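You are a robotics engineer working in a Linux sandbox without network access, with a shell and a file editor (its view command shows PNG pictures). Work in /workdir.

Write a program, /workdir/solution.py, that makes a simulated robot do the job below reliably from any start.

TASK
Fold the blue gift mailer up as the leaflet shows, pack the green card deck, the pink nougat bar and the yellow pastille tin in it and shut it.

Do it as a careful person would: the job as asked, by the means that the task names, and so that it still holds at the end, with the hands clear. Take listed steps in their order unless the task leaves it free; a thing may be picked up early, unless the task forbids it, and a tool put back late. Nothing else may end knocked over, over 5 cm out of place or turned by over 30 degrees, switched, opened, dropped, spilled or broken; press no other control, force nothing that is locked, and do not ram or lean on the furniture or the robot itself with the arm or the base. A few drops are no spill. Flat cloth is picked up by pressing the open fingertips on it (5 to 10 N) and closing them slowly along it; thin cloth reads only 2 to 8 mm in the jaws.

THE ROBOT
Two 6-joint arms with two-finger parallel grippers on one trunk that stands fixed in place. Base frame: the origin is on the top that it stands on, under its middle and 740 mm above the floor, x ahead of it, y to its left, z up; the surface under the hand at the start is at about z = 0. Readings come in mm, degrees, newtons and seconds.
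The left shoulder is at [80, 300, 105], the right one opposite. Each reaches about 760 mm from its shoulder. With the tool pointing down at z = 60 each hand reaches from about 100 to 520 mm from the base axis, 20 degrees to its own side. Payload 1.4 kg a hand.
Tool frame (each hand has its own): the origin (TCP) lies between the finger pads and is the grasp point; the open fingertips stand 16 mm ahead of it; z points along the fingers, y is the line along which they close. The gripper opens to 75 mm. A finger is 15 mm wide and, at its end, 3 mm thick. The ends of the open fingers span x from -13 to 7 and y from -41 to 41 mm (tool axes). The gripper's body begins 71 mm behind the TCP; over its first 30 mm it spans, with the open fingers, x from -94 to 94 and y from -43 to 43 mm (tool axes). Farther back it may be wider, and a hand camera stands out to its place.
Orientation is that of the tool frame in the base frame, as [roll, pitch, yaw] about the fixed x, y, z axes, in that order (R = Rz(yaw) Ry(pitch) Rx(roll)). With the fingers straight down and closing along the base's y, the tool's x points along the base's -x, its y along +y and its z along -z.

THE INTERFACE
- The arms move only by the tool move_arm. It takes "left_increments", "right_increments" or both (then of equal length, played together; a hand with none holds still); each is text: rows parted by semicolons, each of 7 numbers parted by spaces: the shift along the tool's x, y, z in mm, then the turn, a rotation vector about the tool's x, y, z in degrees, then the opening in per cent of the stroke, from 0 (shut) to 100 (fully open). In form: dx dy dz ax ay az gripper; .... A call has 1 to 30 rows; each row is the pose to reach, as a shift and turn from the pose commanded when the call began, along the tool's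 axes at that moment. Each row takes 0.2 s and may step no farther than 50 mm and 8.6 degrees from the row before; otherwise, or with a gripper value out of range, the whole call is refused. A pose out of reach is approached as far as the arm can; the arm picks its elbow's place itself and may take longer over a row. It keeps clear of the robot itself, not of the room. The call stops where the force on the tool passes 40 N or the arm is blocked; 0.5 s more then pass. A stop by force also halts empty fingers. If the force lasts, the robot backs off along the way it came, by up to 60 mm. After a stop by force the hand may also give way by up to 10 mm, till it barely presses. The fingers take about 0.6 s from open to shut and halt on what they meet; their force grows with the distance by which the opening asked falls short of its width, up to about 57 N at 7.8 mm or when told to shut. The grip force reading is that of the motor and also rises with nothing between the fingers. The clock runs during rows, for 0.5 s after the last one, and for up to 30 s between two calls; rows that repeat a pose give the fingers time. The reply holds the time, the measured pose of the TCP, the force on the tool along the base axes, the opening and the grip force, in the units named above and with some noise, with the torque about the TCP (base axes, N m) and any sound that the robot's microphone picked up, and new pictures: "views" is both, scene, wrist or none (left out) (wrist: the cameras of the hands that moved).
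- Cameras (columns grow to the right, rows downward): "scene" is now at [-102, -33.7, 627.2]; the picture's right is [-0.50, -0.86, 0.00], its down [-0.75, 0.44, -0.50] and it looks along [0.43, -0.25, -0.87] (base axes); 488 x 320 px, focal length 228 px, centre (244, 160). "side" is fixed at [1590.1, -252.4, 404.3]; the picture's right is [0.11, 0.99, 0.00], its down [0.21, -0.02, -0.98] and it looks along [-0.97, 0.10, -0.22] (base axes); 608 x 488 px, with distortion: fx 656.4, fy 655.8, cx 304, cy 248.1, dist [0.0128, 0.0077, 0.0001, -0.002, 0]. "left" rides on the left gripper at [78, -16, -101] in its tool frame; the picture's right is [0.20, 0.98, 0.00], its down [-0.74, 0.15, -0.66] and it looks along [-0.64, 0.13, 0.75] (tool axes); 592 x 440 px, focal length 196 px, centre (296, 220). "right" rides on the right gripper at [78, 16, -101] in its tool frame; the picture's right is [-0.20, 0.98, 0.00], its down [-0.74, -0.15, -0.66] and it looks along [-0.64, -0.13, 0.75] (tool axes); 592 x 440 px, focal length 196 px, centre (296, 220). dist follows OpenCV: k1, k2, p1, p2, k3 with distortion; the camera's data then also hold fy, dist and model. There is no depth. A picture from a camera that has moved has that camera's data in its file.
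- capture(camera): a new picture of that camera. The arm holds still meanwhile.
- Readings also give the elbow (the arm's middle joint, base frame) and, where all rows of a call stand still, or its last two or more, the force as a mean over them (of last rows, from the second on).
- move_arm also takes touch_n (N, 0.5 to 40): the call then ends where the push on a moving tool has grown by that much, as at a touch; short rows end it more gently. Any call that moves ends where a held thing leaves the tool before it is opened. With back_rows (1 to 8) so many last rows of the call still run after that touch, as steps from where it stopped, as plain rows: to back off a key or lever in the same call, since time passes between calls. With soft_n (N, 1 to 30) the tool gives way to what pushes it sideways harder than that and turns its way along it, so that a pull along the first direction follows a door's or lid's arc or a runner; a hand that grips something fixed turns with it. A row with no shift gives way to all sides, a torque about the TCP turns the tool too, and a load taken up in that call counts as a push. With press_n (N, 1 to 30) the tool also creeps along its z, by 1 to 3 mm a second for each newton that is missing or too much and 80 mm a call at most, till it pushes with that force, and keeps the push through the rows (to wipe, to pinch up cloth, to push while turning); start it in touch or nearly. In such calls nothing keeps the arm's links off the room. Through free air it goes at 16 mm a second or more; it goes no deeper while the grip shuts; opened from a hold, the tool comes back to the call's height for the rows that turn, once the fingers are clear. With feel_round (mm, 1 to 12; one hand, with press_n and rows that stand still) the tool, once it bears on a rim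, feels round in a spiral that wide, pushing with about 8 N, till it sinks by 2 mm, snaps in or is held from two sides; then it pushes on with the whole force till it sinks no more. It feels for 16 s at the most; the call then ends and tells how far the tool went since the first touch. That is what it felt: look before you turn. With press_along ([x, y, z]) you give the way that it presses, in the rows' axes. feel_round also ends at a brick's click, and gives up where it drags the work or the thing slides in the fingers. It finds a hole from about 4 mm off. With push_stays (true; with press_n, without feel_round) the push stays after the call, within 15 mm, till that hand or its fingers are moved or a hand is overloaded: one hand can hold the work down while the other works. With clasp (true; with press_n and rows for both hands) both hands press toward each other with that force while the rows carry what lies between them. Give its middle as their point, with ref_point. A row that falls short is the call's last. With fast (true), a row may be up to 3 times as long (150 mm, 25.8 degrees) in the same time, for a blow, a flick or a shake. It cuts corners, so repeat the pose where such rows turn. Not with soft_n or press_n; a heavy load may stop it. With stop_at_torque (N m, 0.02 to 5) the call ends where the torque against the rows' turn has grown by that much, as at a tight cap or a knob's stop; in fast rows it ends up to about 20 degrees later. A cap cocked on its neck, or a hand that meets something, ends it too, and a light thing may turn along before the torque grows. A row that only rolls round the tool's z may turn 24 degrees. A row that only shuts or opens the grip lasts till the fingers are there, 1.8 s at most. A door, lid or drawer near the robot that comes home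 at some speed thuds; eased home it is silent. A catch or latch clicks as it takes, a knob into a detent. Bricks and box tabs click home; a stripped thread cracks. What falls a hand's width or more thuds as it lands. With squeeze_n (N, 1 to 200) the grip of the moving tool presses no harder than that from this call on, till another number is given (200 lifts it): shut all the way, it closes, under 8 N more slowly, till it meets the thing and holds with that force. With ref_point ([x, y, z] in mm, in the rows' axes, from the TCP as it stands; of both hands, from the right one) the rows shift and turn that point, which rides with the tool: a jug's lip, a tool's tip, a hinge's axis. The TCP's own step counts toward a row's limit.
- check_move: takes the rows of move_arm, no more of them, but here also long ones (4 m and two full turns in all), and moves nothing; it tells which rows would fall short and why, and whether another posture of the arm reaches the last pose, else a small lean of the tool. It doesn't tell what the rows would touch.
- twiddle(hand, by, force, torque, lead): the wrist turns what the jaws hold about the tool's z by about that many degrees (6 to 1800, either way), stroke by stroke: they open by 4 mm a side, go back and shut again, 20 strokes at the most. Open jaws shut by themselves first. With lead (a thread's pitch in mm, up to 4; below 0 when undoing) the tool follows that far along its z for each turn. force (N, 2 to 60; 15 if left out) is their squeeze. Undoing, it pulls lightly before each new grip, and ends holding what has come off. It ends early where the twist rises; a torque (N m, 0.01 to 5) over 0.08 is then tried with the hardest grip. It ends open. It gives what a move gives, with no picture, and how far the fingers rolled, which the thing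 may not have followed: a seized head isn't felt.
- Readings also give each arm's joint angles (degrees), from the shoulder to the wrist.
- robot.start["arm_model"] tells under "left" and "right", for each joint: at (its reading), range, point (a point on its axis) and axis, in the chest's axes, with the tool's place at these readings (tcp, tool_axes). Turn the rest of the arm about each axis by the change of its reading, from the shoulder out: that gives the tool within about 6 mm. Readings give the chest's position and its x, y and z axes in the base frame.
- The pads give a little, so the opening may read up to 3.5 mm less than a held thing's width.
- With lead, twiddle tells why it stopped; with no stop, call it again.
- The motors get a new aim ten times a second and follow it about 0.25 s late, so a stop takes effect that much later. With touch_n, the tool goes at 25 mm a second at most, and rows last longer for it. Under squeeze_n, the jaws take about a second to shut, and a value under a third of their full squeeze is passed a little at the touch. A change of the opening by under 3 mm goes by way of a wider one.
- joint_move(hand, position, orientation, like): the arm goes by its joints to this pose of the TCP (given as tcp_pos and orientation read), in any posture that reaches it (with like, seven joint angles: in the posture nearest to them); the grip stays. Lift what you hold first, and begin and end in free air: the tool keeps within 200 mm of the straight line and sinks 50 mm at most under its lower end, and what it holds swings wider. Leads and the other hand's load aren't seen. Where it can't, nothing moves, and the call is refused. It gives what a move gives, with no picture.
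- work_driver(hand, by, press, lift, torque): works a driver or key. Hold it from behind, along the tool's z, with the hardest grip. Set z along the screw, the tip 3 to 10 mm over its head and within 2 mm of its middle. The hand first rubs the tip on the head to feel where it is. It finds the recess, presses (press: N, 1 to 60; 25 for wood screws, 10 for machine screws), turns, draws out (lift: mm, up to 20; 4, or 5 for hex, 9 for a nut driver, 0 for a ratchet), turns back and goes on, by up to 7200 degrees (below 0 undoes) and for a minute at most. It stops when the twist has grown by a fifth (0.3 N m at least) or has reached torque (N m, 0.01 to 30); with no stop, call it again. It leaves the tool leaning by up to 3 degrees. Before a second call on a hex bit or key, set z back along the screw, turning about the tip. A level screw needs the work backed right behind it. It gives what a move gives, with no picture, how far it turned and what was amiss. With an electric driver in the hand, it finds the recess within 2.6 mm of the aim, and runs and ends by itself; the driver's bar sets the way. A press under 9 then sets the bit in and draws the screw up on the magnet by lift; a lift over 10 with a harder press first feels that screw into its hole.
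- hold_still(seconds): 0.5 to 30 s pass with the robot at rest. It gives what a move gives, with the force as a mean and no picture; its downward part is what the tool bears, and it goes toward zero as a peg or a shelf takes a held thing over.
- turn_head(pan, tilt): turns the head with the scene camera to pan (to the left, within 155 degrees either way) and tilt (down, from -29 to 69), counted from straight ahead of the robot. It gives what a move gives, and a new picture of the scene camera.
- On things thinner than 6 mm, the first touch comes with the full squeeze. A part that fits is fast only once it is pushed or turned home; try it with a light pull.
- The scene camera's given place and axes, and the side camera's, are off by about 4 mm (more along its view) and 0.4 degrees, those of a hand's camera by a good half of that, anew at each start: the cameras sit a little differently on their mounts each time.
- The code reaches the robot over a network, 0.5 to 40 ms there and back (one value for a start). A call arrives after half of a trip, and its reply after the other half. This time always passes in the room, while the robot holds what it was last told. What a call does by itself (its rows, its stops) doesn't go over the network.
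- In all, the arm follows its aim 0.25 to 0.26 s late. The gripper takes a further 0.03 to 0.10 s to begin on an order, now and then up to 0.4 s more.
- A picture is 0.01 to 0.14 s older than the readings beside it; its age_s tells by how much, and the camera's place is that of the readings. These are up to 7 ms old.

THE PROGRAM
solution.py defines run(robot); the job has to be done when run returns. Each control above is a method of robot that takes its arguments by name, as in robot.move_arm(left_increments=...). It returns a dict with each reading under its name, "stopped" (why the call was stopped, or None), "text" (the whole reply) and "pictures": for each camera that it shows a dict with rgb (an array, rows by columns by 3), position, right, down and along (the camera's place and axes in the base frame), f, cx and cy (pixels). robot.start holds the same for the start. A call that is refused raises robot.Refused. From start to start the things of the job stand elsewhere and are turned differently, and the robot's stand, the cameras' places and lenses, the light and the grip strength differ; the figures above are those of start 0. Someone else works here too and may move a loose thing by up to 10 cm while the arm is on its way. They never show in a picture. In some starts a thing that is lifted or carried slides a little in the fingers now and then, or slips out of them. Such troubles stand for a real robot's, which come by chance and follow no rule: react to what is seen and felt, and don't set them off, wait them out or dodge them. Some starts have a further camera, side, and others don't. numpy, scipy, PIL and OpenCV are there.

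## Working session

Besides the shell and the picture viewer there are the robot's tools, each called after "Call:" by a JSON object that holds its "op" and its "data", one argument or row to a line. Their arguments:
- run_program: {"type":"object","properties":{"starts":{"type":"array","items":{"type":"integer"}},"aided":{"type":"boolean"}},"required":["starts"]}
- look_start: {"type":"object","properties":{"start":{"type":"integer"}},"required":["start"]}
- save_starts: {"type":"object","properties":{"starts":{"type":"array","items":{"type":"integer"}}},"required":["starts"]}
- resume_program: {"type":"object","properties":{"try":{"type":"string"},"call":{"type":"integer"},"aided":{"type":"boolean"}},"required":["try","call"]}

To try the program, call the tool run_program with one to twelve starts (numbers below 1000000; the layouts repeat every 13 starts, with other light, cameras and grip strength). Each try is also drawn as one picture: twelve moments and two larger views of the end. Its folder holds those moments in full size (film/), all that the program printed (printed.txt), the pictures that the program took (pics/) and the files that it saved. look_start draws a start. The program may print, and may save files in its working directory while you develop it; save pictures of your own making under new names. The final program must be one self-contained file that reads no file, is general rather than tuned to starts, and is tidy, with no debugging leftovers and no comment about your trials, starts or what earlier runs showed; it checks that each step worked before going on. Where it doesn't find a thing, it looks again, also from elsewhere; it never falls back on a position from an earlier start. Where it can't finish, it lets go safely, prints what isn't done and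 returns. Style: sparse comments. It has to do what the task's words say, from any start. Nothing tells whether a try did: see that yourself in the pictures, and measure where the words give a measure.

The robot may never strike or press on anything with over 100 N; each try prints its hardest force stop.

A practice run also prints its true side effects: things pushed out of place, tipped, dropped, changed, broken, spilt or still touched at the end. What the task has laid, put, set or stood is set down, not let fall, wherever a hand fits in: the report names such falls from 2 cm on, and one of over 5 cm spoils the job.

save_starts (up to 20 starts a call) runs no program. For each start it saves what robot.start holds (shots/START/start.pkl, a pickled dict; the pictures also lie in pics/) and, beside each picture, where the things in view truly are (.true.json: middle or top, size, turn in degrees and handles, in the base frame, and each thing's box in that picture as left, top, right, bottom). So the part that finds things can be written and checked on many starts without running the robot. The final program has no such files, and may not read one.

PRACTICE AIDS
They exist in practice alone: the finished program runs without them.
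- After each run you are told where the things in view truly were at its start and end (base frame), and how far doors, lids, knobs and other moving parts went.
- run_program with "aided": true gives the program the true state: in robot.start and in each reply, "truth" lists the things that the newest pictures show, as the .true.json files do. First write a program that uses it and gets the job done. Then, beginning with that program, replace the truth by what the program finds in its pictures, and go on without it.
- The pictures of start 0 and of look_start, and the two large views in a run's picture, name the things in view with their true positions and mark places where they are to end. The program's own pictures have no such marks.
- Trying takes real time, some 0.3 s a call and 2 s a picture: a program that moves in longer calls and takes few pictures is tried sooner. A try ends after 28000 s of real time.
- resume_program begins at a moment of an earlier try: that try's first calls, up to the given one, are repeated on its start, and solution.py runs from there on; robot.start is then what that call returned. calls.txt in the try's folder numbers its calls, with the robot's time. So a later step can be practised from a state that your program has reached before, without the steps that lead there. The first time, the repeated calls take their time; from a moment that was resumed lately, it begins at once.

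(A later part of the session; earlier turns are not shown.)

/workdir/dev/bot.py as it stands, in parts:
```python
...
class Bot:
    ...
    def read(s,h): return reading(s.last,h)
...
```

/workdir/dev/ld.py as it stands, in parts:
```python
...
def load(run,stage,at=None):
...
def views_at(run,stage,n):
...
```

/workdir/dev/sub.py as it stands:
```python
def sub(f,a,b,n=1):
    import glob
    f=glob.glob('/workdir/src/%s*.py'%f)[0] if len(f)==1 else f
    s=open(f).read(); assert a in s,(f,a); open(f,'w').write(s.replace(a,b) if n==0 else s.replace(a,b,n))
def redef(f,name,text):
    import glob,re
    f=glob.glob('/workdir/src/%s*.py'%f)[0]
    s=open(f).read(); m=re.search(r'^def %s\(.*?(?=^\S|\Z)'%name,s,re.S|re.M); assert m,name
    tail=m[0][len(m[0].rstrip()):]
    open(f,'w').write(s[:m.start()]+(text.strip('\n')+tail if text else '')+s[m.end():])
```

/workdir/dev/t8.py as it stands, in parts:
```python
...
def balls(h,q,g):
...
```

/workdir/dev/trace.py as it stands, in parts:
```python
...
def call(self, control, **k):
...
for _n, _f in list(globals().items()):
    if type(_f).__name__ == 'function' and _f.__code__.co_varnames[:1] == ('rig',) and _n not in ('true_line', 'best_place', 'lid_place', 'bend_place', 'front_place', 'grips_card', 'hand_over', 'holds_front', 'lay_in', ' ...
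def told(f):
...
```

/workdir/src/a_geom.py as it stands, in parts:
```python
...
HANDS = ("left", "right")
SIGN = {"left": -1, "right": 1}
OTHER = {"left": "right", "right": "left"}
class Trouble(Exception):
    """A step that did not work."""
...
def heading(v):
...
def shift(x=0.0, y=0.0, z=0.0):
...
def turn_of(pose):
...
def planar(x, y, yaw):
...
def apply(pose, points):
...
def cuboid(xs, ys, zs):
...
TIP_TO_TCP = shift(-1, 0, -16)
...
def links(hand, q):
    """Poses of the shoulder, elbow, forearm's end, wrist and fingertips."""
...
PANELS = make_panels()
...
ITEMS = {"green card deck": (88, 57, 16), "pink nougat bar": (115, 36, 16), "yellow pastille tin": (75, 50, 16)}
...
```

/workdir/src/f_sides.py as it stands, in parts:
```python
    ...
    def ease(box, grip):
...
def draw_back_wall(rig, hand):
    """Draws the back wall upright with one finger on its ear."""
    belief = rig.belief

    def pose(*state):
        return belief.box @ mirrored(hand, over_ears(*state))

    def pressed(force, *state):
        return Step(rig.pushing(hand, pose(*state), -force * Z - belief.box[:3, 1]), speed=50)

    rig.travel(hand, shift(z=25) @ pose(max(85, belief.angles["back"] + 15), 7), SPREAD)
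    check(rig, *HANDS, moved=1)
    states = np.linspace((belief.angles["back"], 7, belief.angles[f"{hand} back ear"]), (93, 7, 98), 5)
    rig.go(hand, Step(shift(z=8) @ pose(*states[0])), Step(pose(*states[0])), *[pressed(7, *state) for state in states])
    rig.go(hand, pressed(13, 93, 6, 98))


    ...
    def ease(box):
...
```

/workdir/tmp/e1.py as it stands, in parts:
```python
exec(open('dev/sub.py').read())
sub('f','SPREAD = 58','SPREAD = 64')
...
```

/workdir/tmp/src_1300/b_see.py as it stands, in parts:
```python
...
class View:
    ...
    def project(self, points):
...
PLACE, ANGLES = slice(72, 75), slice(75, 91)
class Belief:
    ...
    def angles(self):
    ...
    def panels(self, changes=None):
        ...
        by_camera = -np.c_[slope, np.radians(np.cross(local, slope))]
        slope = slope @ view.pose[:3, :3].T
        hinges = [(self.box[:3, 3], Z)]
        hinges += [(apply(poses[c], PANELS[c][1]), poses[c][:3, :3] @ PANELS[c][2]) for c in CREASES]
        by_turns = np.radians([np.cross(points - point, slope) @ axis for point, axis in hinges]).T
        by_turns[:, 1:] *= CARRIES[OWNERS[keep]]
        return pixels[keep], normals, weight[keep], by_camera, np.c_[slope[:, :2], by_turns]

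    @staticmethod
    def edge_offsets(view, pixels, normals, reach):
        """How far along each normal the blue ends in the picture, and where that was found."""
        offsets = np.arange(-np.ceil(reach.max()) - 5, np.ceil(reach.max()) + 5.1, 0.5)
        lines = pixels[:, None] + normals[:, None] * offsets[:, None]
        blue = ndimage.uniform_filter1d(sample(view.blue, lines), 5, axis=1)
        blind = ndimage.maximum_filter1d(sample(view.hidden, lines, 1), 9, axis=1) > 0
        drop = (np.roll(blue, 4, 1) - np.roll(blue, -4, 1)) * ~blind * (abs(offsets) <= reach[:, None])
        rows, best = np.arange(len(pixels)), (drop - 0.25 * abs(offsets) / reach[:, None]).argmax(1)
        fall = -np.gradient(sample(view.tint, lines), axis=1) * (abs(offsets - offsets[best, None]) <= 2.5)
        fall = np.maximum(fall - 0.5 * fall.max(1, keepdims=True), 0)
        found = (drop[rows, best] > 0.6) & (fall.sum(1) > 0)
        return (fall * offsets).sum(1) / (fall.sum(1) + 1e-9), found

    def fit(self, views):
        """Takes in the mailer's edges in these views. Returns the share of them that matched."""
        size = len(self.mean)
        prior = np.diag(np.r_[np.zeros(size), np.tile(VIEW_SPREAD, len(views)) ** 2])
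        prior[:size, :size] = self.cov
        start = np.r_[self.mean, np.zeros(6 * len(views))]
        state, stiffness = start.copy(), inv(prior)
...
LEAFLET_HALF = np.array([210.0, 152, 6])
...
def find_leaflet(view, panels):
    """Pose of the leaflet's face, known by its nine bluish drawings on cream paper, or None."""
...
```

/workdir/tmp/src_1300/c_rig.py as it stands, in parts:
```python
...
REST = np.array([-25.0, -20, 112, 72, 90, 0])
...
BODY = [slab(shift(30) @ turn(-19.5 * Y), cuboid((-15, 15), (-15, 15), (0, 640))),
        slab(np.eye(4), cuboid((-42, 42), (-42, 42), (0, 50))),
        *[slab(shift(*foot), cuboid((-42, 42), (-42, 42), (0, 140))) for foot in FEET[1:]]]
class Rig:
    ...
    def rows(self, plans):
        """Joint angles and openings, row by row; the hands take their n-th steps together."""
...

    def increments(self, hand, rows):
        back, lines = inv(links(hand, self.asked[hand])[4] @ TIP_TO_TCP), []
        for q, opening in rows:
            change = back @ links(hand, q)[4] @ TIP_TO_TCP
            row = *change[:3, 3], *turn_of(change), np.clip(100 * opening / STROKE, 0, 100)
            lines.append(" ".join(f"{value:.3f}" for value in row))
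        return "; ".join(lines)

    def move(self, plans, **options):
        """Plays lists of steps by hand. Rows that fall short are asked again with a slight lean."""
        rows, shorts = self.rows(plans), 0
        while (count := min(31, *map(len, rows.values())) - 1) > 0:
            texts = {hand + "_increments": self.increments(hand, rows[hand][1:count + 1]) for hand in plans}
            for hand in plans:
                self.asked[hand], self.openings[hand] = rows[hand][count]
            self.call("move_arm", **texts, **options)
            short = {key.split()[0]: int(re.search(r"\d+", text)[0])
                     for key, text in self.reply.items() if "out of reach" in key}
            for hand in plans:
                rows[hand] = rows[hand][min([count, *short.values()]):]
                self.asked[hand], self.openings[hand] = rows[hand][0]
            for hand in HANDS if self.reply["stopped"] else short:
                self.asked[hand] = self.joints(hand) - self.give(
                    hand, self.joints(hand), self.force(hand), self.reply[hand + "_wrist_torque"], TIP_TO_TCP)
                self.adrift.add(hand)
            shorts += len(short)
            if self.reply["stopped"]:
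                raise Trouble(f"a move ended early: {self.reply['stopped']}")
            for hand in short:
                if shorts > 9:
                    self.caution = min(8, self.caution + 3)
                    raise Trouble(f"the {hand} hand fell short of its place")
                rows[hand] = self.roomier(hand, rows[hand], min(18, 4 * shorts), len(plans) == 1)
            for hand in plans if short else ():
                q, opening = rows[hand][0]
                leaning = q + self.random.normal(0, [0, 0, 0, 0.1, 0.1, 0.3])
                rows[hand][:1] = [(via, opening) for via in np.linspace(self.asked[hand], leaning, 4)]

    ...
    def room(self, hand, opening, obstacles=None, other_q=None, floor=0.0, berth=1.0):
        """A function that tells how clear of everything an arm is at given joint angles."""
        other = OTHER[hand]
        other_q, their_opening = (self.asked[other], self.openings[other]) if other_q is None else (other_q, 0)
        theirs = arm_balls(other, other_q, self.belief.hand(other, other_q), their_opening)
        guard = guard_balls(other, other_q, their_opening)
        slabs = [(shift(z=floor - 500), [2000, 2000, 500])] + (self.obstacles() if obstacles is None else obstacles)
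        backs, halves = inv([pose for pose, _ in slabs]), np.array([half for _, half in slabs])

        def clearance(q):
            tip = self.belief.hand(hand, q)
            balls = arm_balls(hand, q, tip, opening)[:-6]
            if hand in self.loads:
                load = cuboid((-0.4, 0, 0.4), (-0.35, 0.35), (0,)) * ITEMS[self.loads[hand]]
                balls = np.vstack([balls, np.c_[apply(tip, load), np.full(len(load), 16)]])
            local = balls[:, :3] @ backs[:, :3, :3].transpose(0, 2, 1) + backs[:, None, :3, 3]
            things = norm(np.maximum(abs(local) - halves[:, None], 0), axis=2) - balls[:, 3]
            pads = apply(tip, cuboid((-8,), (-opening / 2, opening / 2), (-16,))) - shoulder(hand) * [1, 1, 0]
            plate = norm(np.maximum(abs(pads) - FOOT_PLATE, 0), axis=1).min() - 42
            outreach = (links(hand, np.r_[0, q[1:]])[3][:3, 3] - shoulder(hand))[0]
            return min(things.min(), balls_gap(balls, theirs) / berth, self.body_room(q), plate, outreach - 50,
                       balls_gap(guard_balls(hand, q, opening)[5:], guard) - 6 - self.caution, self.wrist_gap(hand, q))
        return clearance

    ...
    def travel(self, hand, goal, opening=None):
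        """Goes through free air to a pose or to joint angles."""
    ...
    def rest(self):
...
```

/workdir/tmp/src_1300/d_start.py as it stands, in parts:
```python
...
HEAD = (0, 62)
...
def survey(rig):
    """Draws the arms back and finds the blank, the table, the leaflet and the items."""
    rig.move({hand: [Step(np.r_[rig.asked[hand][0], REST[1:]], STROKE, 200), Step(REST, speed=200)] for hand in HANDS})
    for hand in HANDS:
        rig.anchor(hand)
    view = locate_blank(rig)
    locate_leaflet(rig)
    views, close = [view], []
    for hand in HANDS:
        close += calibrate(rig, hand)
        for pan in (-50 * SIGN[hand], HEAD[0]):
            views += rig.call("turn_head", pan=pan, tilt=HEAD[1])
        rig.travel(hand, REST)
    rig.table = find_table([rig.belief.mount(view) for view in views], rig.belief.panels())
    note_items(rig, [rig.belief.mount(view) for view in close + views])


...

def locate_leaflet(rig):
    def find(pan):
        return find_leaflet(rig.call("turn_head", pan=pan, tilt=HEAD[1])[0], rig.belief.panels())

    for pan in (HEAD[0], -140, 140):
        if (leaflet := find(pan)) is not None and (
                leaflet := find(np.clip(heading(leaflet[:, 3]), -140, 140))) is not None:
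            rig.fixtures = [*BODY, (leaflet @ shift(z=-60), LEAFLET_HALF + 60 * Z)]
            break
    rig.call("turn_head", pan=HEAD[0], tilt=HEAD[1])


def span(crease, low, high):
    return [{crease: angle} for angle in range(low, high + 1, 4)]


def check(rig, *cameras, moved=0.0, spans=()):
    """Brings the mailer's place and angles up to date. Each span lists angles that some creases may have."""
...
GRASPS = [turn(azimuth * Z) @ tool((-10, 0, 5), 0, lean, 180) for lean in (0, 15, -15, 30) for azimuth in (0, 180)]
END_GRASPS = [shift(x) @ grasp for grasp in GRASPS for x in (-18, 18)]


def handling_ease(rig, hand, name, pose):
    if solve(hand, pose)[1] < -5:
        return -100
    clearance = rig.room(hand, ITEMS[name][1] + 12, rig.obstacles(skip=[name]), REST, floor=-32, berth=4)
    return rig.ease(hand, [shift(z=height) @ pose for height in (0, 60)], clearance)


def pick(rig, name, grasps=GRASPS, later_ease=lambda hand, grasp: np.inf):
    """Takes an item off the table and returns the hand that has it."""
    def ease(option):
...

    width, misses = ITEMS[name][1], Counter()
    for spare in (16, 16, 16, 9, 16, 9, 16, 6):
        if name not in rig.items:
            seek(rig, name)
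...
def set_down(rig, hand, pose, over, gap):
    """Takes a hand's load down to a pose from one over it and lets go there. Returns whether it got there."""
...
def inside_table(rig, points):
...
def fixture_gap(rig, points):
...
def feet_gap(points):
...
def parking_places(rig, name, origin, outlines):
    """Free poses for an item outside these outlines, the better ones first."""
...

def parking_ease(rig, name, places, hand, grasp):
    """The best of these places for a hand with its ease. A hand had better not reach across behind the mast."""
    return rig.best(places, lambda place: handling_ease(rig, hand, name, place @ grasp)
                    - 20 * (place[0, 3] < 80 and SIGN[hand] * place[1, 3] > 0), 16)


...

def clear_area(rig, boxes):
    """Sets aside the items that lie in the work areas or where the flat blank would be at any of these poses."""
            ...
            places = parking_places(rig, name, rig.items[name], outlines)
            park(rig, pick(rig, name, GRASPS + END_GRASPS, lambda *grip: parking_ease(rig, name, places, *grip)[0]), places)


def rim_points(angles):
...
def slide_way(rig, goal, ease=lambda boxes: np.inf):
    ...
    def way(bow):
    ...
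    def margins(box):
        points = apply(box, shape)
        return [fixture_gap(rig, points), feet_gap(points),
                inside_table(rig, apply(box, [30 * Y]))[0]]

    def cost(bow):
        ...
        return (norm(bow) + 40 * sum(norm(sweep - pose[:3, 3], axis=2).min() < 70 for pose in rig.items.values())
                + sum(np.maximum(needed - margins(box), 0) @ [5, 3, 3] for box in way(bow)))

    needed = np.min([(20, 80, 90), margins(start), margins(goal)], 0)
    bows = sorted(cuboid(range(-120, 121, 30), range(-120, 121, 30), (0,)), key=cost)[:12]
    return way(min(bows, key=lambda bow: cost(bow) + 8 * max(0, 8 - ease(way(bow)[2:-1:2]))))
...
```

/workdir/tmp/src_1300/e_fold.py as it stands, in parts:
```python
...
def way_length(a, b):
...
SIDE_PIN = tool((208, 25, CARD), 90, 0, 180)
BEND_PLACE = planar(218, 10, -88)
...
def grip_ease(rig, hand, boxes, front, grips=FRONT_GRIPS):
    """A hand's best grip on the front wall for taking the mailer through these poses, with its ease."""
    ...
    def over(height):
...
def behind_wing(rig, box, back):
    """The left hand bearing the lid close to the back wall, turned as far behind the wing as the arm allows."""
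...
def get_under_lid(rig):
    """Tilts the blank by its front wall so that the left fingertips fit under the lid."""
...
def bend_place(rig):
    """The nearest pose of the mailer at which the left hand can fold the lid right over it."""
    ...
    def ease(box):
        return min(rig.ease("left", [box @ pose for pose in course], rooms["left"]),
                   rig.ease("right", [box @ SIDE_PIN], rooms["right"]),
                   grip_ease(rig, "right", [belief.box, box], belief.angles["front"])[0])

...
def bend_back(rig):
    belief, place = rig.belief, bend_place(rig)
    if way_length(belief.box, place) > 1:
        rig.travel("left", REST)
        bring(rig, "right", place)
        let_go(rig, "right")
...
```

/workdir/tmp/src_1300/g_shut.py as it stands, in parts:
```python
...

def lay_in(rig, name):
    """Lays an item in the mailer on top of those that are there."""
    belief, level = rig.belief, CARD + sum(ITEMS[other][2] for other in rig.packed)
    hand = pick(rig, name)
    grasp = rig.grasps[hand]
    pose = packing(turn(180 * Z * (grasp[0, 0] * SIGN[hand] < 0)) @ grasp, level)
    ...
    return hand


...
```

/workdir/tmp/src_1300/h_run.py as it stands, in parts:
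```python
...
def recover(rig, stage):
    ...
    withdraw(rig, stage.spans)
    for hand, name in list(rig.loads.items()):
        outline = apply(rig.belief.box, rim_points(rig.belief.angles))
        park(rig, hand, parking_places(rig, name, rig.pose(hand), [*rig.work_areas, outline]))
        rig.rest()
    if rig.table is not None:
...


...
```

```bash
cd /workdir; cat > tmp/t.py <<'E'
exec(open('dev/ld.py').read())
np.set_printoptions(precision=1,suppress=True,linewidth=200)
ims=[]
rig=load('084_start76',1)
pose,half=rig.fixtures[-1]
L=pickle.load(open(f'runs/084_start76/log.pkl','rb'))
for n in (5,6):
    _,vs=views_at('084_start76',1,n); v=vs[0]
    im=cv2.resize(v.rgb[...,::-1].astype(np.uint8),None,fx=2,fy=2,interpolation=cv2.INTER_CUBIC)
    for p in v.project(apply(pose,cuboid((-1,1),(-1,1),(1,))*half)): cv2.circle(im,tuple(np.int32(2*p)),3,(0,0,255),-1)
    ims.append(im)
s=cv2.imread('runs/084_start76/pics/000_side.png'); s=cv2.resize(s,(976,783))
cv2.imwrite('tmp/a.png',np.vstack([ims[1],s]))
E
rm -f tmp/a.png; python tmp/t.py
```

```text
(no output)
```

View /workdir/tmp/a.png

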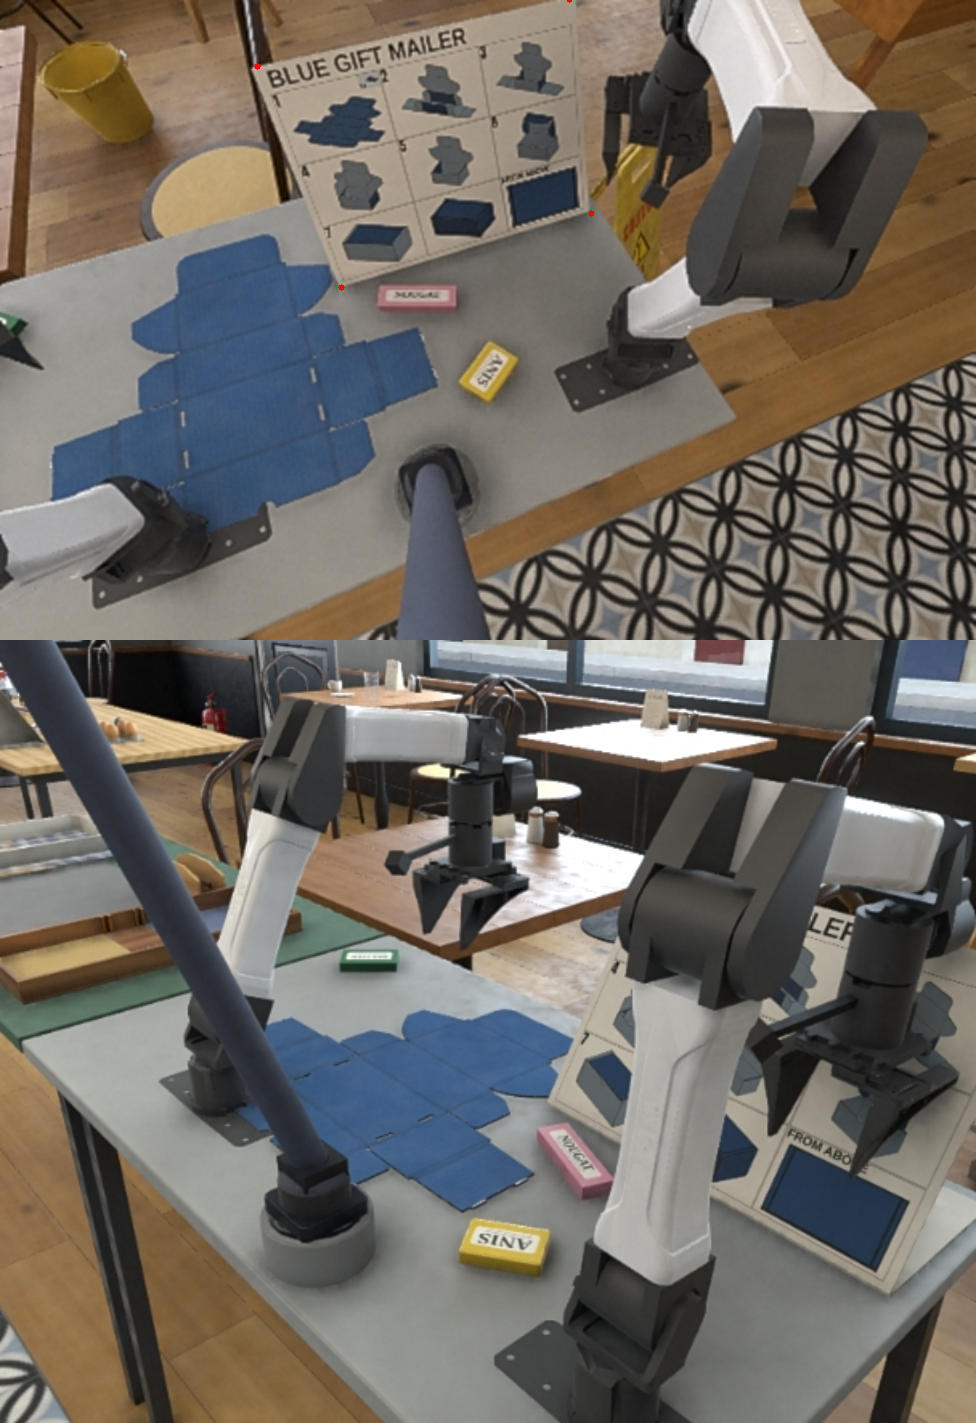

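```bash
cd /workdir; cat > tmp/t.py <<'E'
exec(open('dev/ld.py').read())
np.set_printoptions(precision=1,suppress=True,linewidth=200)
for run in ('084_start69','084_start76'):
    rig=load(run,3); belief=rig.belief
    print(run, belief.mean[PLACE], {k:round(v) for k,v in belief.angles.items() if abs(v)>2}, rig.fixtures[-1][0][:3,3])
    rooms = {hand: rig.room(hand, 0, rig.fixtures, REST, floor=-30) for hand in HANDS}
    course = [inv(BEND_PLACE) @ behind_wing(rig, BEND_PLACE, back) for back in (30, 60, 110, 140)]
    shape=rim_points({**belief.angles,'lid':0,'tuck':0})
    out=[]
    for x in range(140,231,15):
      for y in range(0,161,20):
        for yaw in (-95,-85,-75,-65,-55):
            box=planar(x,y,yaw); g=fixture_gap(rig,apply(box,shape)); f=feet_gap(apply(box,shape))
            if g<15 or f<55: continue
            e=(rig.ease("left", [box @ pose for pose in course], rooms["left"]),rig.ease("right", [box @ SIDE_PIN], rooms["right"]))
            if min(e)<3: continue
            e+=(grip_ease(rig, "right", [belief.box, box], belief.angles["front"])[0],)
            if min(e)<3: continue
            out.append((g,min(e),x,y,yaw,f,*e))
    best=0
    for o in sorted(out,reverse=True):
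        if o[1]>best: best=o[1]; print(np.array(o))
E
python tmp/t.py; grep -n "def place_near" -B2 -A12 src/f_sides.py; grep -n "def work_place" -A30 src/f_sides.py
```

```text
084_start69 [ 224.5  166.9 -101.5] {'front': 77, 'back': 54, 'lid': 2, 'right wing': 5} [ 439.9 -211.3   90.1]
[ 76.1  24.4 140.    0.  -85.   64.9  42.9  33.   24.4]
[ 63.6  27.9 155.    0.  -85.   69.2  43.2  33.   27.9]
[ 60.1  29.1 170.    0.  -95.   77.9  29.1  33.   32.5]
[ 51.3  32.  170.    0.  -85.   76.1  44.1  33.   32. ]
084_start76 [240.6 187.7 -86.4] {'front': 76, 'back': 40, 'lid': 9, 'left wing': -7, 'right wing': -4} [ 474.  -178.2   90.1]
[ 48.4  22.8 140.    0.  -85.   64.9  45.8  33.   22.8]
[ 36.1  31.9 155.    0.  -85.   69.2  46.3  33.   31.9]
[ 23.8  31.9 170.    0.  -85.   76.1  47.   33.   31.9]
[ 21.8  33.  170.   20.  -75.   55.5  40.3  33.   44.7]
30-
31-
32:def place_near(rig, usual, ease, enough=15):
33-    regions = [(usual - reach, usual + reach) for reach in np.array([(25, 35, 10), (45, 80, 20), (80, 170, 35)])]
34-    return best_place(rig, rig.belief.angles, PANELS["base"][3], regions,
35-                      lambda box: way_length(box, planar(*usual)) / 20, ease, enough)
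36-
37-
38-def work_place(rig, hand, usual, poses, opening=0, later_ease=lambda box: np.inf):
39-    """The ease, a pose of the mailer near the usual one at which a hand reaches its poses, and the other's grips."""
40-    def ease(box, grip):
41-        least = min(grip_ease(rig, holder, boxes, belief.angles["front"], [grip])[0] + slack
42-                    for boxes, slack in (([box], 0), ([belief.box, blend(belief.box, box, 0.5)], 25)))
43-        held = belief.aim(holder, on_wall(holder, box, belief.angles["front"], grip))[0]
44-        return min(least, later_ease(box), rig.ease(hand, poses(box), rig.room(hand, opening, rig.fixtures, held, -30)))
38:def work_place(rig, hand, usual, poses, opening=0, later_ease=lambda box: np.inf):
39-    """The ease, a pose of the mailer near the usual one at which a hand reaches its poses, and the other's grips."""
40-    def ease(box, grip):
41-        least = min(grip_ease(rig, holder, boxes, belief.angles["front"], [grip])[0] + slack
42-                    for boxes, slack in (([box], 0), ([belief.box, blend(belief.box, box, 0.5)], 25)))
43-        held = belief.aim(holder, on_wall(holder, box, belief.angles["front"], grip))[0]
44-        return min(least, later_ease(box), rig.ease(hand, poses(box), rig.room(hand, opening, rig.fixtures, held, -30)))
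45-
46-    def best_grip(box):
47-        return rig.best(SIDE_GRIPS, lambda grip: ease(box, grip))
48-
49-    belief, holder = rig.belief, OTHER[hand]
50-    place = place_near(rig, sided(hand, usual), lambda box: best_grip(box)[0])
51-    least, grip = best_grip(place)
52-    return least, place, [grip]
53-
54-
55-def on_ear(hand, wall, attitudes, angles, angle):
56-    """The hand's pose in the mailer's frame that holds an ear at this angle."""
57-    attitude = tool((0, 0, 0), *[np.interp(angle, (0, 80, 168), values) for values in zip(*attitudes)])
58-    ear, spot = f"right {wall} ear", (126, 86 if wall == "back" else -88)
59-    return mirrored(hand, against([ear], {**own(hand, angles), ear: angle}, spot, attitude))
60-
61-
62-def fold_ear(rig, hand, wall):
63-    """One hand sweeps an ear inwards while the other holds the front wall."""
64-    belief, ear = rig.belief, f"{hand} {wall} ear"
65-
66-    def pose(angle):
67-        return belief.box @ on_ear(hand, wall, attitudes, belief.angles, angle)
68-
```

```bash
cd /workdir; cat > tmp/e.py <<'E'
exec(open('dev/sub.py').read())
# leaflet
redef('d','locate_leaflet','''
def locate_leaflet(rig):
    """Looks for the leaflet all round or, once it is known, where it last stood."""
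    def find(pan):
        view, = rig.call("turn_head", pan=float(np.clip(pan, -140, 140)), tilt=HEAD[1])
        return find_leaflet(view, rig.belief.panels())

    known = [pose[:3, 3] for pose, _ in rig.fixtures[len(BODY):]]
    for pan in [heading(place) for place in known] or (HEAD[0], -140, 140):
        leaflet = find(pan)
        if leaflet is not None and not known:
            leaflet = find(heading(leaflet[:, 3]))
        if leaflet is not None and all(norm(leaflet[:3, 3] - place) < 180 for place in known):
            rig.fixtures = [*BODY, (leaflet @ shift(0, 8, -60), LEAFLET_HALF + [0, 8, 60])]
            break
    rig.call("turn_head", pan=HEAD[0], tilt=HEAD[1])
''')
sub('c','''        backs, halves = inv([pose for pose, _ in slabs]), np.array([half for _, half in slabs])
''','''        backs, halves = inv([pose for pose, _ in slabs]), np.array([half for _, half in slabs])
        berths = [[min(berth, 2.5) if half[0] == LEAFLET_HALF[0] else 1] for half in halves]
''')
sub('c','''things = norm(np.maximum(abs(local) - halves[:, None], 0), axis=2) - balls[:, 3]''','''things = (norm(np.maximum(abs(local) - halves[:, None], 0), axis=2) - balls[:, 3]) / berths''')
sub('d','''                + sum(np.maximum(needed - margins(box), 0) @ [5, 3, 3] for box in way(bow)))

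    needed = np.min([(20, 80, 90), margins(start), margins(goal)], 0)
''','''                + np.maximum(needed - [margins(box) for box in way(bow)], 0).sum(0) @ [5, 3, 3])

    growth = np.linspace((0, 0, 0), (80, 0, 0), 17)
    needed = np.minimum(np.minimum(margins(start) + growth, margins(goal) + growth[::-1]), (32, 80, 90))
''')
sub('d','''        return [fixture_gap(rig, points), feet_gap(points),
                inside_table(rig, apply(box, [30 * Y]))[0]]''','''        return [fixture_gap(rig, points), feet_gap(points), inside_table(rig, apply(box, [30 * Y]))[0]]''')
sub('e','''    course = [inv(BEND_PLACE) @ behind_wing(rig, BEND_PLACE, back) for back in (30, 60, 110, 140)]
''','''    course = [inv(BEND_PLACE) @ behind_wing(rig, BEND_PLACE, back) for back in (30, 60, 110, 140)]
    drooping = rim_points({**belief.angles, "lid": 0})
''')
sub('e','''                   rig.ease("right", [box @ SIDE_PIN], rooms["right"]),
''','''                   rig.ease("right", [box @ SIDE_PIN], rooms["right"]), fixture_gap(rig, apply(box, drooping)) - 22,
''')
sub('e','''    belief, place = rig.belief, bend_place(rig)
    if way_length(belief.box, place) > 1:
        rig.travel("left", REST)
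''','''    mind_leaflet(rig)
    belief, place = rig.belief, bend_place(rig)
    if way_length(belief.box, place) > 1:
        rig.travel("left", REST)
''')
sub('e','''    belief = rig.belief
    get_under_lid(rig)
''','''    belief = rig.belief
    mind_leaflet(rig)
    get_under_lid(rig)
''')
sub('d','''def span(crease''','''def mind_leaflet(rig):
    """Looks afresh at a leaflet that stands close to the mailer, since a light touch shifts it."""
    if fixture_gap(rig, apply(rig.belief.box, rim_points(rig.belief.angles))) < 80:
        rig.rest()
        locate_leaflet(rig)


def span(crease''')
# handling
sub('d','''END_GRASPS = [shift(x) @ grasp for grasp in GRASPS for x in (-18, 18)]


def handling_ease(rig, hand, name, pose):
''','''BETWEEN_HANDS = shift(250)


def all_grasps(name):
    """The grasps about an item's middle, and then those towards its ends."""
    offsets = (18, -18, ITEMS[name][0] / 2 - 16, 16 - ITEMS[name][0] / 2)
    return GRASPS + [shift(x) @ grasp for x in offsets for grasp in GRASPS]


def handling_ease(rig, hand, name, pose):
    """How easily a hand takes or leaves an item at this pose. It had better not reach across behind the mast."""
''')
sub('d','''    return rig.ease(hand, [shift(z=height) @ pose for height in (0, 60)], clearance)
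''','''    across = pose[0, 3] < 80 and SIGN[hand] * pose[1, 3] > 0
    return min(25, rig.ease(hand, [shift(z=height) @ pose for height in (0, 60)], clearance)) - 20 * across
''')
sub('d','''def pick(rig, name, grasps=GRASPS, later_ease=lambda hand, grasp: np.inf):''','''def pick(rig, name, later_ease):''')
sub('d','''    width, misses = ITEMS[name][1], Counter()
''','''    width, grasps, misses = ITEMS[name][1], all_grasps(name), Counter()
''')
redef('d','parking_ease','''
def parking_ease(rig, name, places, hand, grasp):
    return rig.best(places, lambda place: handling_ease(rig, hand, name, place @ grasp), 16)
''')
redef('d','park','''
def outline(rig):
    return [apply(pose, PANELS[name][3]) for name, pose in rig.belief.panels().items()]


def park(rig, hand, places):
    """Sets a hand's load down at one of these places or, if it reaches none, where the other hand can take over."""
    def shared_ease(place):
        return min(handling_ease(rig, hand, name, place @ grasp),
                   max(handling_ease(rig, OTHER[hand], name, place @ other) for other in GRASPS[:2]))

    name, grasp = rig.loads[hand], rig.grasps[hand]
    ease, place = parking_ease(rig, name, places, hand, grasp)
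    if ease < 2:
        shared = rig.best(parking_places(rig, name, BETWEEN_HANDS, outline(rig)), shared_ease)
        ease, place = max((ease, place), shared, key=lambda pair: pair[0])
    if set_down(rig, hand, place @ grasp, shift(z=50) @ place @ grasp, 16):
        rig.items[name] = place
''')
sub('d','''park(rig, pick(rig, name, GRASPS + END_GRASPS, lambda *grip: parking_ease(rig, name, places, *grip)[0]), places)''','''park(rig, pick(rig, name, lambda hand, grasp: parking_ease(rig, name, places, hand, grasp)[0]), places)''')
sub('d','''def clear_area(''','''def put_aside(rig, hand):
    park(rig, hand, parking_places(rig, rig.loads[hand], rig.pose(hand), rig.work_areas + outline(rig)))


def clear_area(''')
sub('h','''    for hand, name in list(rig.loads.items()):
        outline = apply(rig.belief.box, rim_points(rig.belief.angles))
        park(rig, hand, parking_places(rig, name, rig.pose(hand), [*rig.work_areas, outline]))
''','''    for hand in list(rig.loads):
        put_aside(rig, hand)
''')
sub('g','''def lay_in(''','''def fetch(rig, name):
    """Picks an item up by its middle. One that is hemmed in is first taken out by its end."""
    def central(grasp):
        return any(grasp is other for other in GRASPS)

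    for _ in range(3):
        hand = pick(rig, name, lambda hand, grasp: np.inf if central(grasp) else 2)
        if central(rig.grasps[hand]):
            return hand
        put_aside(rig, hand)
    raise Trouble(f"the {name} is hemmed in")


def lay_in(''')
sub('g','''    hand = pick(rig, name)
    grasp''','''    hand = fetch(rig, name)
    grasp''')
# rows
sub('c','''    def increments(self, hand, rows):''','''    @staticmethod
    def paced(rows):
        """These rows by hand, with more put in where a step is longer than a row may be."""
        paced = {hand: own[:1] for hand, own in rows.items()}
        for i in range(1, min(map(len, rows.values()))):
            tcps = [[links(hand, q)[4] @ TIP_TO_TCP for q, _ in own[i - 1:i + 1]] for hand, own in rows.items()]
            share = max(max(norm((b - a)[:3, 3]) / 49, norm(turn_of(inv(a) @ b)) / 8.4) for a, b in tcps)
            for hand, own in rows.items():
                vias = np.linspace(own[i - 1][0], own[i][0], 2 if share < 1 else 2 + int(1.3 * share))
                paced[hand] += [(q, own[i][1]) for q in vias[1:]]
        return paced

    def increments(self, hand, rows):''')
sub('c','''        while (count := min(31, *map(len, rows.values())) - 1) > 0:
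''','''        while (count := min(31, *map(len, (rows := self.paced(rows)).values())) - 1) > 0:
''')
E
python tmp/e.py; grep -n "outline" src/*.py | cut -c1-140; grep -n "^ITEMS" -A2 src/*.py; sed -i "s/'true_line', 'best_place'/'true_line', 'outline', 'fetch', 'mind_leaflet', 'best_place'/" dev/trace.py
```

```text
src/a_geom.py:195:    """name: parent, point on the crease, axis of the crease, outline in the flat blank."""
src/a_geom.py:208:        for name, parent, outline in (
src/a_geom.py:215:            panels[f"{side} {name}"] = (parent, (s * outline[0][0], 0), -s * Y, [(s * x, y) for x, y in outline[::s]])
src/a_geom.py:216:    return {name: (parent, np.array([*point, PIVOT]), axis, np.array([(x, y, PIVOT) for x, y in outline]))
src/a_geom.py:217:            for name, (parent, point, axis, outline) in panels.items()}
src/b_see.py:5:def outline_samples():
src/b_see.py:7:    for index, (_, _, _, outline) in enumerate(PANELS.values()):
src/b_see.py:8:        for a, b in zip(outline, np.roll(outline, -1, 0)):
src/b_see.py:21:SAMPLES, NORMALS, OWNERS = outline_samples()
src/b_see.py:83:        for name, (_, _, _, outline) in PANELS.items():
src/b_see.py:84:            sight = apply(inv(poses[name]), self.pose[:3, 3]) - outline.mean(0)
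src/b_see.py:86:                shapes.append(apply(poses[name], np.vstack([outline - 4 * Z, outline + 4 * Z])))
src/b_see.py:279:        for _, _, _, outline in PANELS.values():
src/b_see.py:280:            corners = 65 + apply(turn(yaw * Z), outline)[:, 1::-1] / CELL
src/d_start.py:230:def distances(outlines):
src/d_start.py:232:    for outline in outlines:
src/d_start.py:233:        cv2.fillConvexPoly(free, cv2.convexHull(np.int32(np.round(cells(outline)))), 0)
src/d_start.py:237:def parking_places(rig, name, origin, outlines):
src/d_start.py:238:    """Free poses for an item outside these outlines, the better ones first."""
src/d_start.py:239:    away = distances(outlines + [cuboid((-45, 45), (-45, 45), (0,)) + foot for foot in FEET]
src/d_start.py:255:def outline(rig):
src/d_start.py:268:        shared = rig.best(parking_places(rig, name, BETWEEN_HANDS, outline(rig)), shared_ease)
src/d_start.py:275:    park(rig, hand, parking_places(rig, rig.loads[hand], rig.pose(hand), rig.work_areas + outline(rig)))
src/d_start.py:280:    outlines = rig.work_areas + [apply(box, panel[3]) for box in boxes for panel in PANELS.values()]
src/d_start.py:281:    away = distances(outlines)
src/d_start.py:286:            places = parking_places(rig, name, rig.items[name], outlines)
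src/a_geom.py:222:ITEMS = {"green card deck": (88, 57, 16), "pink nougat bar": (115, 36, 16), "yellow pastille tin": (75, 50, 16)}
src/a_geom.py-223-
src/a_geom.py-224-
```

```bash
cd /workdir; sed -n 68,360p src/f_sides.py
```

```text
    def plan(usual, leans):
        course = [on_ear(hand, wall, leans, belief.angles, angle) @ shift(z=-back)
                  for angle, back in ((start, 25), (start, 0), (15, 0), (62, 25), (115, 0), (EAR_BENDS[wall], 0))]
        return *work_place(rig, hand, usual, lambda box: box @ course), leans

    start = belief.angles[ear] - 18
    _, place, grips, attitudes = rig.best(itertools.starmap(plan, EAR_WAYS[wall]), lambda way: way[0], 8)[1]
    rig.travel(hand, REST)
    bring(rig, OTHER[hand], place, grips=grips)
    rig.travel(hand, pose(start) @ shift(z=-25), 0)
    check(rig, hand, moved=1)
    with contextlib.suppress(Trouble):
        rig.go(hand, *[Step(pose(angle), speed=80) for angle in np.linspace(start, EAR_BENDS[wall], 9)], Step(wait=3))
    rig.go(hand, *[Step(pose(angle)) for angle in (140, 115, 90, 62)], Step(pose(62) @ shift(z=-25)))
    for crease in (wall, f"{hand} wing"):
        belief.expect(crease, belief.angles[crease], 5)
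    gauge(rig, ear, (0, 110), hand, "scene")


def fold_ears(rig, hand):
    for wall in EAR_BENDS:
        if rig.belief.angles[f"{hand} {wall} ear"] < EAR_LEAST:
            fold_ear(rig, hand, wall)
    let_go(rig, OTHER[hand])


def at_side(hand, box, tip, lean, tilt, opening):
    """The step that brings a hand's inner fingertip to this place beside the mailer."""
    azimuth = 180 + np.interp(tip[0], (110, 190), (0, 9 - SIGN[hand] * heading(box[:, 1])))
    pose = tool(tip, azimuth, lean, -90) @ turn(-tilt * Y) @ shift(y=-opening / 2)
    return Step(box @ mirrored(hand, pose), opening, 70)


def lifting(angle, out=0):
    """The right hand bearing the side wall's three panels at this angle; it opens as they come up."""
    x, _, z = apply(turn(-angle * Y, 93 * X), (216 + out, 0, -2))
    return (x, -17, z), *(np.interp(angle, (20, 50, 80), values) for values in ((56, 60, 65), (5, 5, 16), (0, 0, 72)))


def rolling(angle):
    """The right hand turning the inner wall over the top by this angle while it backs the outer wall."""
    radius = np.interp(angle, (25, 110, 180), (52, 57, 52))
    x, z = 88 - radius * sin(angle) + 3 * cos(angle), 77 + radius * cos(angle) + 3 * sin(angle)
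    across = 94 - x, max(z - 58, np.interp(angle, (110, 150), (10, 0)))
    y, tilt = (np.interp(angle, (30, 75, 135, 165), values) for values in ((-17, -17, 17, 17), (23, 33, 40, 35)))
    return (x, y, z), heading(across), tilt, norm(across)


def over_ears(back, tilt, ear=91):
    """The open right hand with a finger across the top of each ear; a tilt lifts the front finger off."""
    spot = apply(fold({"back": back, "right back ear": ear})["right back ear"], (111, 124.5, PIVOT))
    return turn(-tilt * X, spot) @ tool(spot, 180, 66, 180) @ turn(16 * X) @ shift(-5, SPREAD / 2 + 1.5, 11)


def bear_evenly(rig, hand):
    """Presses and rolls the bracing hand until its front finger bears as much as the other."""
    axis = rig.belief.box[:3, 0]
    for _ in range(12):
        if rig.pose(hand)[2, 3] < over_ears(90, 0)[2, 3] - 14:
            raise Trouble(f"the {hand} hand slipped off the ears")
        if rig.force(hand)[2] < 6:
            rig.go(hand, Step(rig.pushing(hand, rig.goal(hand), -3 * Z)))
        elif rig.reply[hand + "_wrist_torque"] @ axis > 0.02:
            rig.go(hand, Step(shift(z=-0.4) @ turn(axis, rig.pose(hand)[:3, 3]) @ rig.goal(hand)))
        else:
            return


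def draw_back_wall(rig, hand):
    """Draws the back wall upright with one finger on its ear."""
    belief = rig.belief

    def pose(*state):
        return belief.box @ mirrored(hand, over_ears(*state))

    def pressed(force, *state):
        return Step(rig.pushing(hand, pose(*state), -force * Z - belief.box[:3, 1]), speed=50)

    rig.travel(hand, shift(z=25) @ pose(max(85, belief.angles["back"] + 15), 7), SPREAD)
    check(rig, *HANDS, moved=1)
    states = np.linspace((belief.angles["back"], 7, belief.angles[f"{hand} back ear"]), (93, 7, 98), 5)
    rig.go(hand, Step(shift(z=8) @ pose(*states[0])), Step(pose(*states[0])), *[pressed(7, *state) for state in states])
    rig.go(hand, pressed(13, 93, 6, 98))


def brace_walls(rig, hand):
    """Holds the front and back walls upright by two ears. Else the other ears do not fit into the side wall."""
    belief, other = rig.belief, OTHER[hand]
    rig.go(other, holding(rig, other)(belief.box, 90))
    belief.expect("front", 90, 2)
    draw_back_wall(rig, hand)
    bear_evenly(rig, hand)
    let_go(rig, other)
    check(rig, hand, other, "scene", moved=2, spans=[span("front", 66, 94), span("back", 50, 94)])
    if min(belief.angles["front"], belief.angles["back"]) < 81:
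        raise Trouble("the front and back walls do not stand upright")
    # The lid has to lean back a little, or the rising side wall catches on its wing.
    rig.go(hand, Step(shift(*belief.box[:3, 1]) @ rig.goal(hand), SPREAD + 5, wait=0.6))


def lift_brace(rig, hand):
    lifted = shift(z=12) @ rig.pose(hand)
    rig.go(hand, Step(lifted, speed=40), Step(lifted @ shift(-30, 0, -40)))


def tipped(side, angle):
    return turn(SIGN[side] * angle * Y, SIGN[side] * 93 * X)


def tip_over(rig, hand):
    """Tips the mailer onto a flat side wall, which then stands high enough for a finger to get under it."""
    belief, tilts = rig.belief, [tipped(hand, angle) for angle in np.linspace(0, TIPPING, 7)]
    shape = rim_points(belief.angles)
    sweep = np.vstack([apply(tilt, shape[shape[:, 2] > 20]) for tilt in tilts[2::2]])

    def ease(box):
        return min(fixture_gap(rig, apply(box, sweep)),
                   grip_ease(rig, hand, box @ tilts[::2], belief.angles["front"], TIPPING_GRIPS)[0])

    rig.travel(OTHER[hand], REST)
    place = place_near(rig, sided(hand, SIDE_PLACE), ease, 25)
    hold = bring(rig, hand, place, place @ tilts[::2], TIPPING_GRIPS)
    steps = [hold(belief.box @ tilt) for tilt in tilts]
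    rig.go(hand, *steps, Step(wait=3), *steps[::-1])
    let_go(rig, hand)
    if gauge(rig, f"{hand} outer", (0, 60), hand, "scene") < 10:
        raise Trouble(f"the {hand} wall did not come up")


def locked(rig, side):
    """Whether both tabs of a side wall have clicked home. The right wall comes first."""
    return rig.clicks >= (2 if side == "right" else 4)


def side_place(rig, hand):
    def bracing_ease(box):
        brace = rig.pushing(OTHER[hand], box @ mirrored(OTHER[hand], over_ears(93, 0)), -13 * Z - 2 * box[:3, 1])
        return min(grip_ease(rig, hand, [box], rig.belief.angles["front"], SIDE_GRIPS[:1])[0],
                   rig.ease(OTHER[hand], [brace]) + 10)

    course = lifting(18, 45), lifting(18), lifting(50), *map(rolling, (25, 110, 180))
    return work_place(rig, hand, SIDE_PLACE, lambda box: [at_side(hand, box, *c).goal for c in course], 40,
                      lambda box: np.inf if locked(rig, OTHER[hand]) else bracing_ease(box))


def set_up_side(rig, hand, braced):
    """Puts the mailer where a hand can fold its side wall. The other hand braces the walls or holds the front one."""
    other = OTHER[hand]
    if rig.belief.angles[f"{hand} outer"] < 10:
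        tip_over(rig, hand)
    _, place, grips = side_place(rig, hand)
    if braced:
        bring(rig, hand, place, grips=SIDE_GRIPS[:1])
        brace_walls(rig, other)
    else:
        rig.travel(hand, REST)
        bring(rig, other, place, grips=grips)


def expect_side(belief, side, angles, spread):
    for crease, angle in zip(SIDE_CREASES, angles):
        belief.expect(f"{side} {crease}", angle, spread)


def stand_side(rig, hand, braced):
    belief = rig.belief
    under = max(4, belief.angles[f"{hand} outer"] - 9)
    rig.travel(hand, at_side(hand, belief.box, *lifting(under, 45)).goal, 0)
    steps = [at_side(hand, belief.box, *place)
             for place in (*map(lifting, np.linspace(under, 90, 8)), *map(rolling, (30, 45, 60)))]
    for index, step in enumerate(steps):
        if braced:
            bear_evenly(rig, OTHER[hand])
        rig.go(hand, step, squeeze_n=20)
        if index > 4 and SIGN[hand] * rig.force(hand) @ belief.box[:3, 0] > 9:
            rig.go(hand, *steps[index::-1])
            raise Trouble(f"the {hand} wall caught on something")


def catch_side(rig, hand):
    """Stands a side wall up again that has sprung half open."""
    step, box = at_side(hand, rig.belief.box, *rolling(60)), rig.belief.box
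    rig.travel(hand, shift(*box[:3, :3] @ (65 * SIGN[hand], 0, -8)) @ step.goal, step.opening)
    rig.go(hand, step, squeeze_n=20)


def roll_side(rig, hand, braced):
    """Folds a standing side wall over the ears."""
    for angles in np.arange(75, 181, 15).reshape(4, 2):
        if braced:
            with contextlib.suppress(Trouble):
                bear_evenly(rig, OTHER[hand])
        rig.go(hand, *[at_side(hand, rig.belief.box, *rolling(angle)) for angle in angles])
    expect_side(rig.belief, hand, (90, 70, 105), 3)


def pinch(rig, hand, *steps):
    """Squeezes a rolled wall during these steps and eases off again. Returns how thin the wall became."""
    with contextlib.suppress(Trouble):
        rig.go(hand, Step(opening=0, wait=1), *steps, squeeze_n=20)
    width = rig.width(hand)
    with contextlib.suppress(Trouble):
        rig.go(hand, Step(opening=width + 4.5, wait=0.4))
    return width


def bear_on_top(rig, hand):
    """Pinches a rolled wall thin and lowers the palm onto it. Returns the hand's pose there."""
    box = rig.belief.box
    any(pinch(rig, hand) < 10.5 for _ in range(5))
    pose = box @ shift((inv(box) @ rig.pose(hand))[0, 3] - 90 * SIGN[hand]) @ mirrored(hand, ASTRIDE)
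    with contextlib.suppress(Trouble):
        rig.go(hand, Step(shift(z=7) @ pose, speed=40))
        idle = min(2, rig.force(hand)[2])
        for depth in range(-2, 11, 3):
            rig.go(hand, Step(rig.pushing(hand, shift(z=-depth) @ pose, -6 * Z), speed=40))
            if rig.force(hand)[2] > idle + 6:
                break
    return pose


def seat_tabs(rig, hand, pose, forces):
    """Presses a rolled wall down with the palm while pinches lead its tabs into their slots."""
    push = 6
    for force in forces:
        seated, pose[2, 3] = locked(rig, hand), rig.pose(hand)[2, 3]
        push = min(force + 4, push + force - rig.force(hand)[2])
        pinch(rig, hand, Step(rig.pushing(hand, pose, -push * Z), speed=15))
        if seated and force > 15:
            break


def lock_side(rig, hand):
    """Clicks a rolled wall's tabs home. A leaning front or back wall props its top up with an ear."""
    belief, other, pose = rig.belief, OTHER[hand], None
    if not holds_front(rig, other):
        pose = bear_on_top(rig, hand)
        seat_tabs(rig, hand, pose, PUSHES)
        with contextlib.suppress(Trouble):
            rig.go(hand, Step(rig.pushing(hand, pose, -6 * Z), 0, 40, wait=1))
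        lift_brace(rig, other)
        if not locked(rig, hand):
            gauge(rig, "front", (66, 94), other, "scene")
    if not locked(rig, hand):
        rig.go(other, take_front(rig, other, [], SIDE_GRIPS)(belief.box, 91))
        belief.expect("front", 91, 1)
        seat_tabs(rig, hand, bear_on_top(rig, hand) if pose is None else pose, (*PUSHES, *[29, 24] * 4))
    with contextlib.suppress(Trouble):
        rig.go(hand, Step(shift(z=3) @ rig.pose(hand), 14, 40))
    if holds_front(rig, other):
        rig.go(other, holding(rig, other)(belief.box, LEANING))
        let_go(rig, other)
    rig.go(hand, Step(opening=30, wait=0.6), Step(rig.pose(hand) @ shift(z=-85)))
    belief.expect("front", LEANING + 1, 2)
    belief.expect("back", LEANING, 2)
    if locked(rig, hand):
        expect_side(belief, hand, (90, 90, 90), 0.3)
        check(rig, "scene", *HANDS, moved=3)


def side_spans(side):
    states = [(outer, top, top // 6) for outer in range(0, 91, 5) for top in (0, 15, 30, 45)]
    sprung = [(outer, 41, 71) for outer in range(45, 91, 5)]
    creases = [f"{side} {crease}" for crease in SIDE_CREASES]
    return [span("back", 50, 92), [dict(zip(creases, state)) for state in (*states, *sprung, (90, 90, 90))]]


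def fold_side(rig, hand):
    belief, other = rig.belief, OTHER[hand]
    if locked(rig, hand):
        expect_side(belief, hand, (90, 90, 90), 0.3)
        return
    sprung, first = belief.angles[f"{hand} inner"] > 40, not locked(rig, other)
    braced = first and not sprung
    set_up_side(rig, hand, braced)
    if sprung:
        catch_side(rig, hand)
    else:
        stand_side(rig, hand, braced)
    roll_side(rig, hand, braced)
    if first and sprung:
        pinch(rig, hand)
        let_go(rig, other)
        gauge(rig, "back", (50, 94), other, "scene")
        draw_back_wall(rig, other)
    lock_side(rig, hand)
    if not locked(rig, hand):
        raise Trouble(f"the tabs of the {hand} wall did not click")
```

```bash
cd /workdir; sed -i 's/outline(rig)/footprint(rig)/' src/d_start.py; sed -i "s/'outline', 'fetch'/'footprint', 'fetch'/" dev/trace.py; time timeout 570 ./batch "0 99 tries=2 moves=1" 11 2; ./sum 11 2; tail -3 tmp/b11.log
```

```text
11: 16 call 424 t745 cpu1 ALL DONE
2: 16 call 413 t699 cpu1 ALL DONE
real	4m32.708s
user	8m13.230s
sys	0m0.435s
```

```bash
cd /workdir; cp -r src tmp/src_1410; ./mk 0 99 tries=3 moves=1
```

```text
(no output)
```

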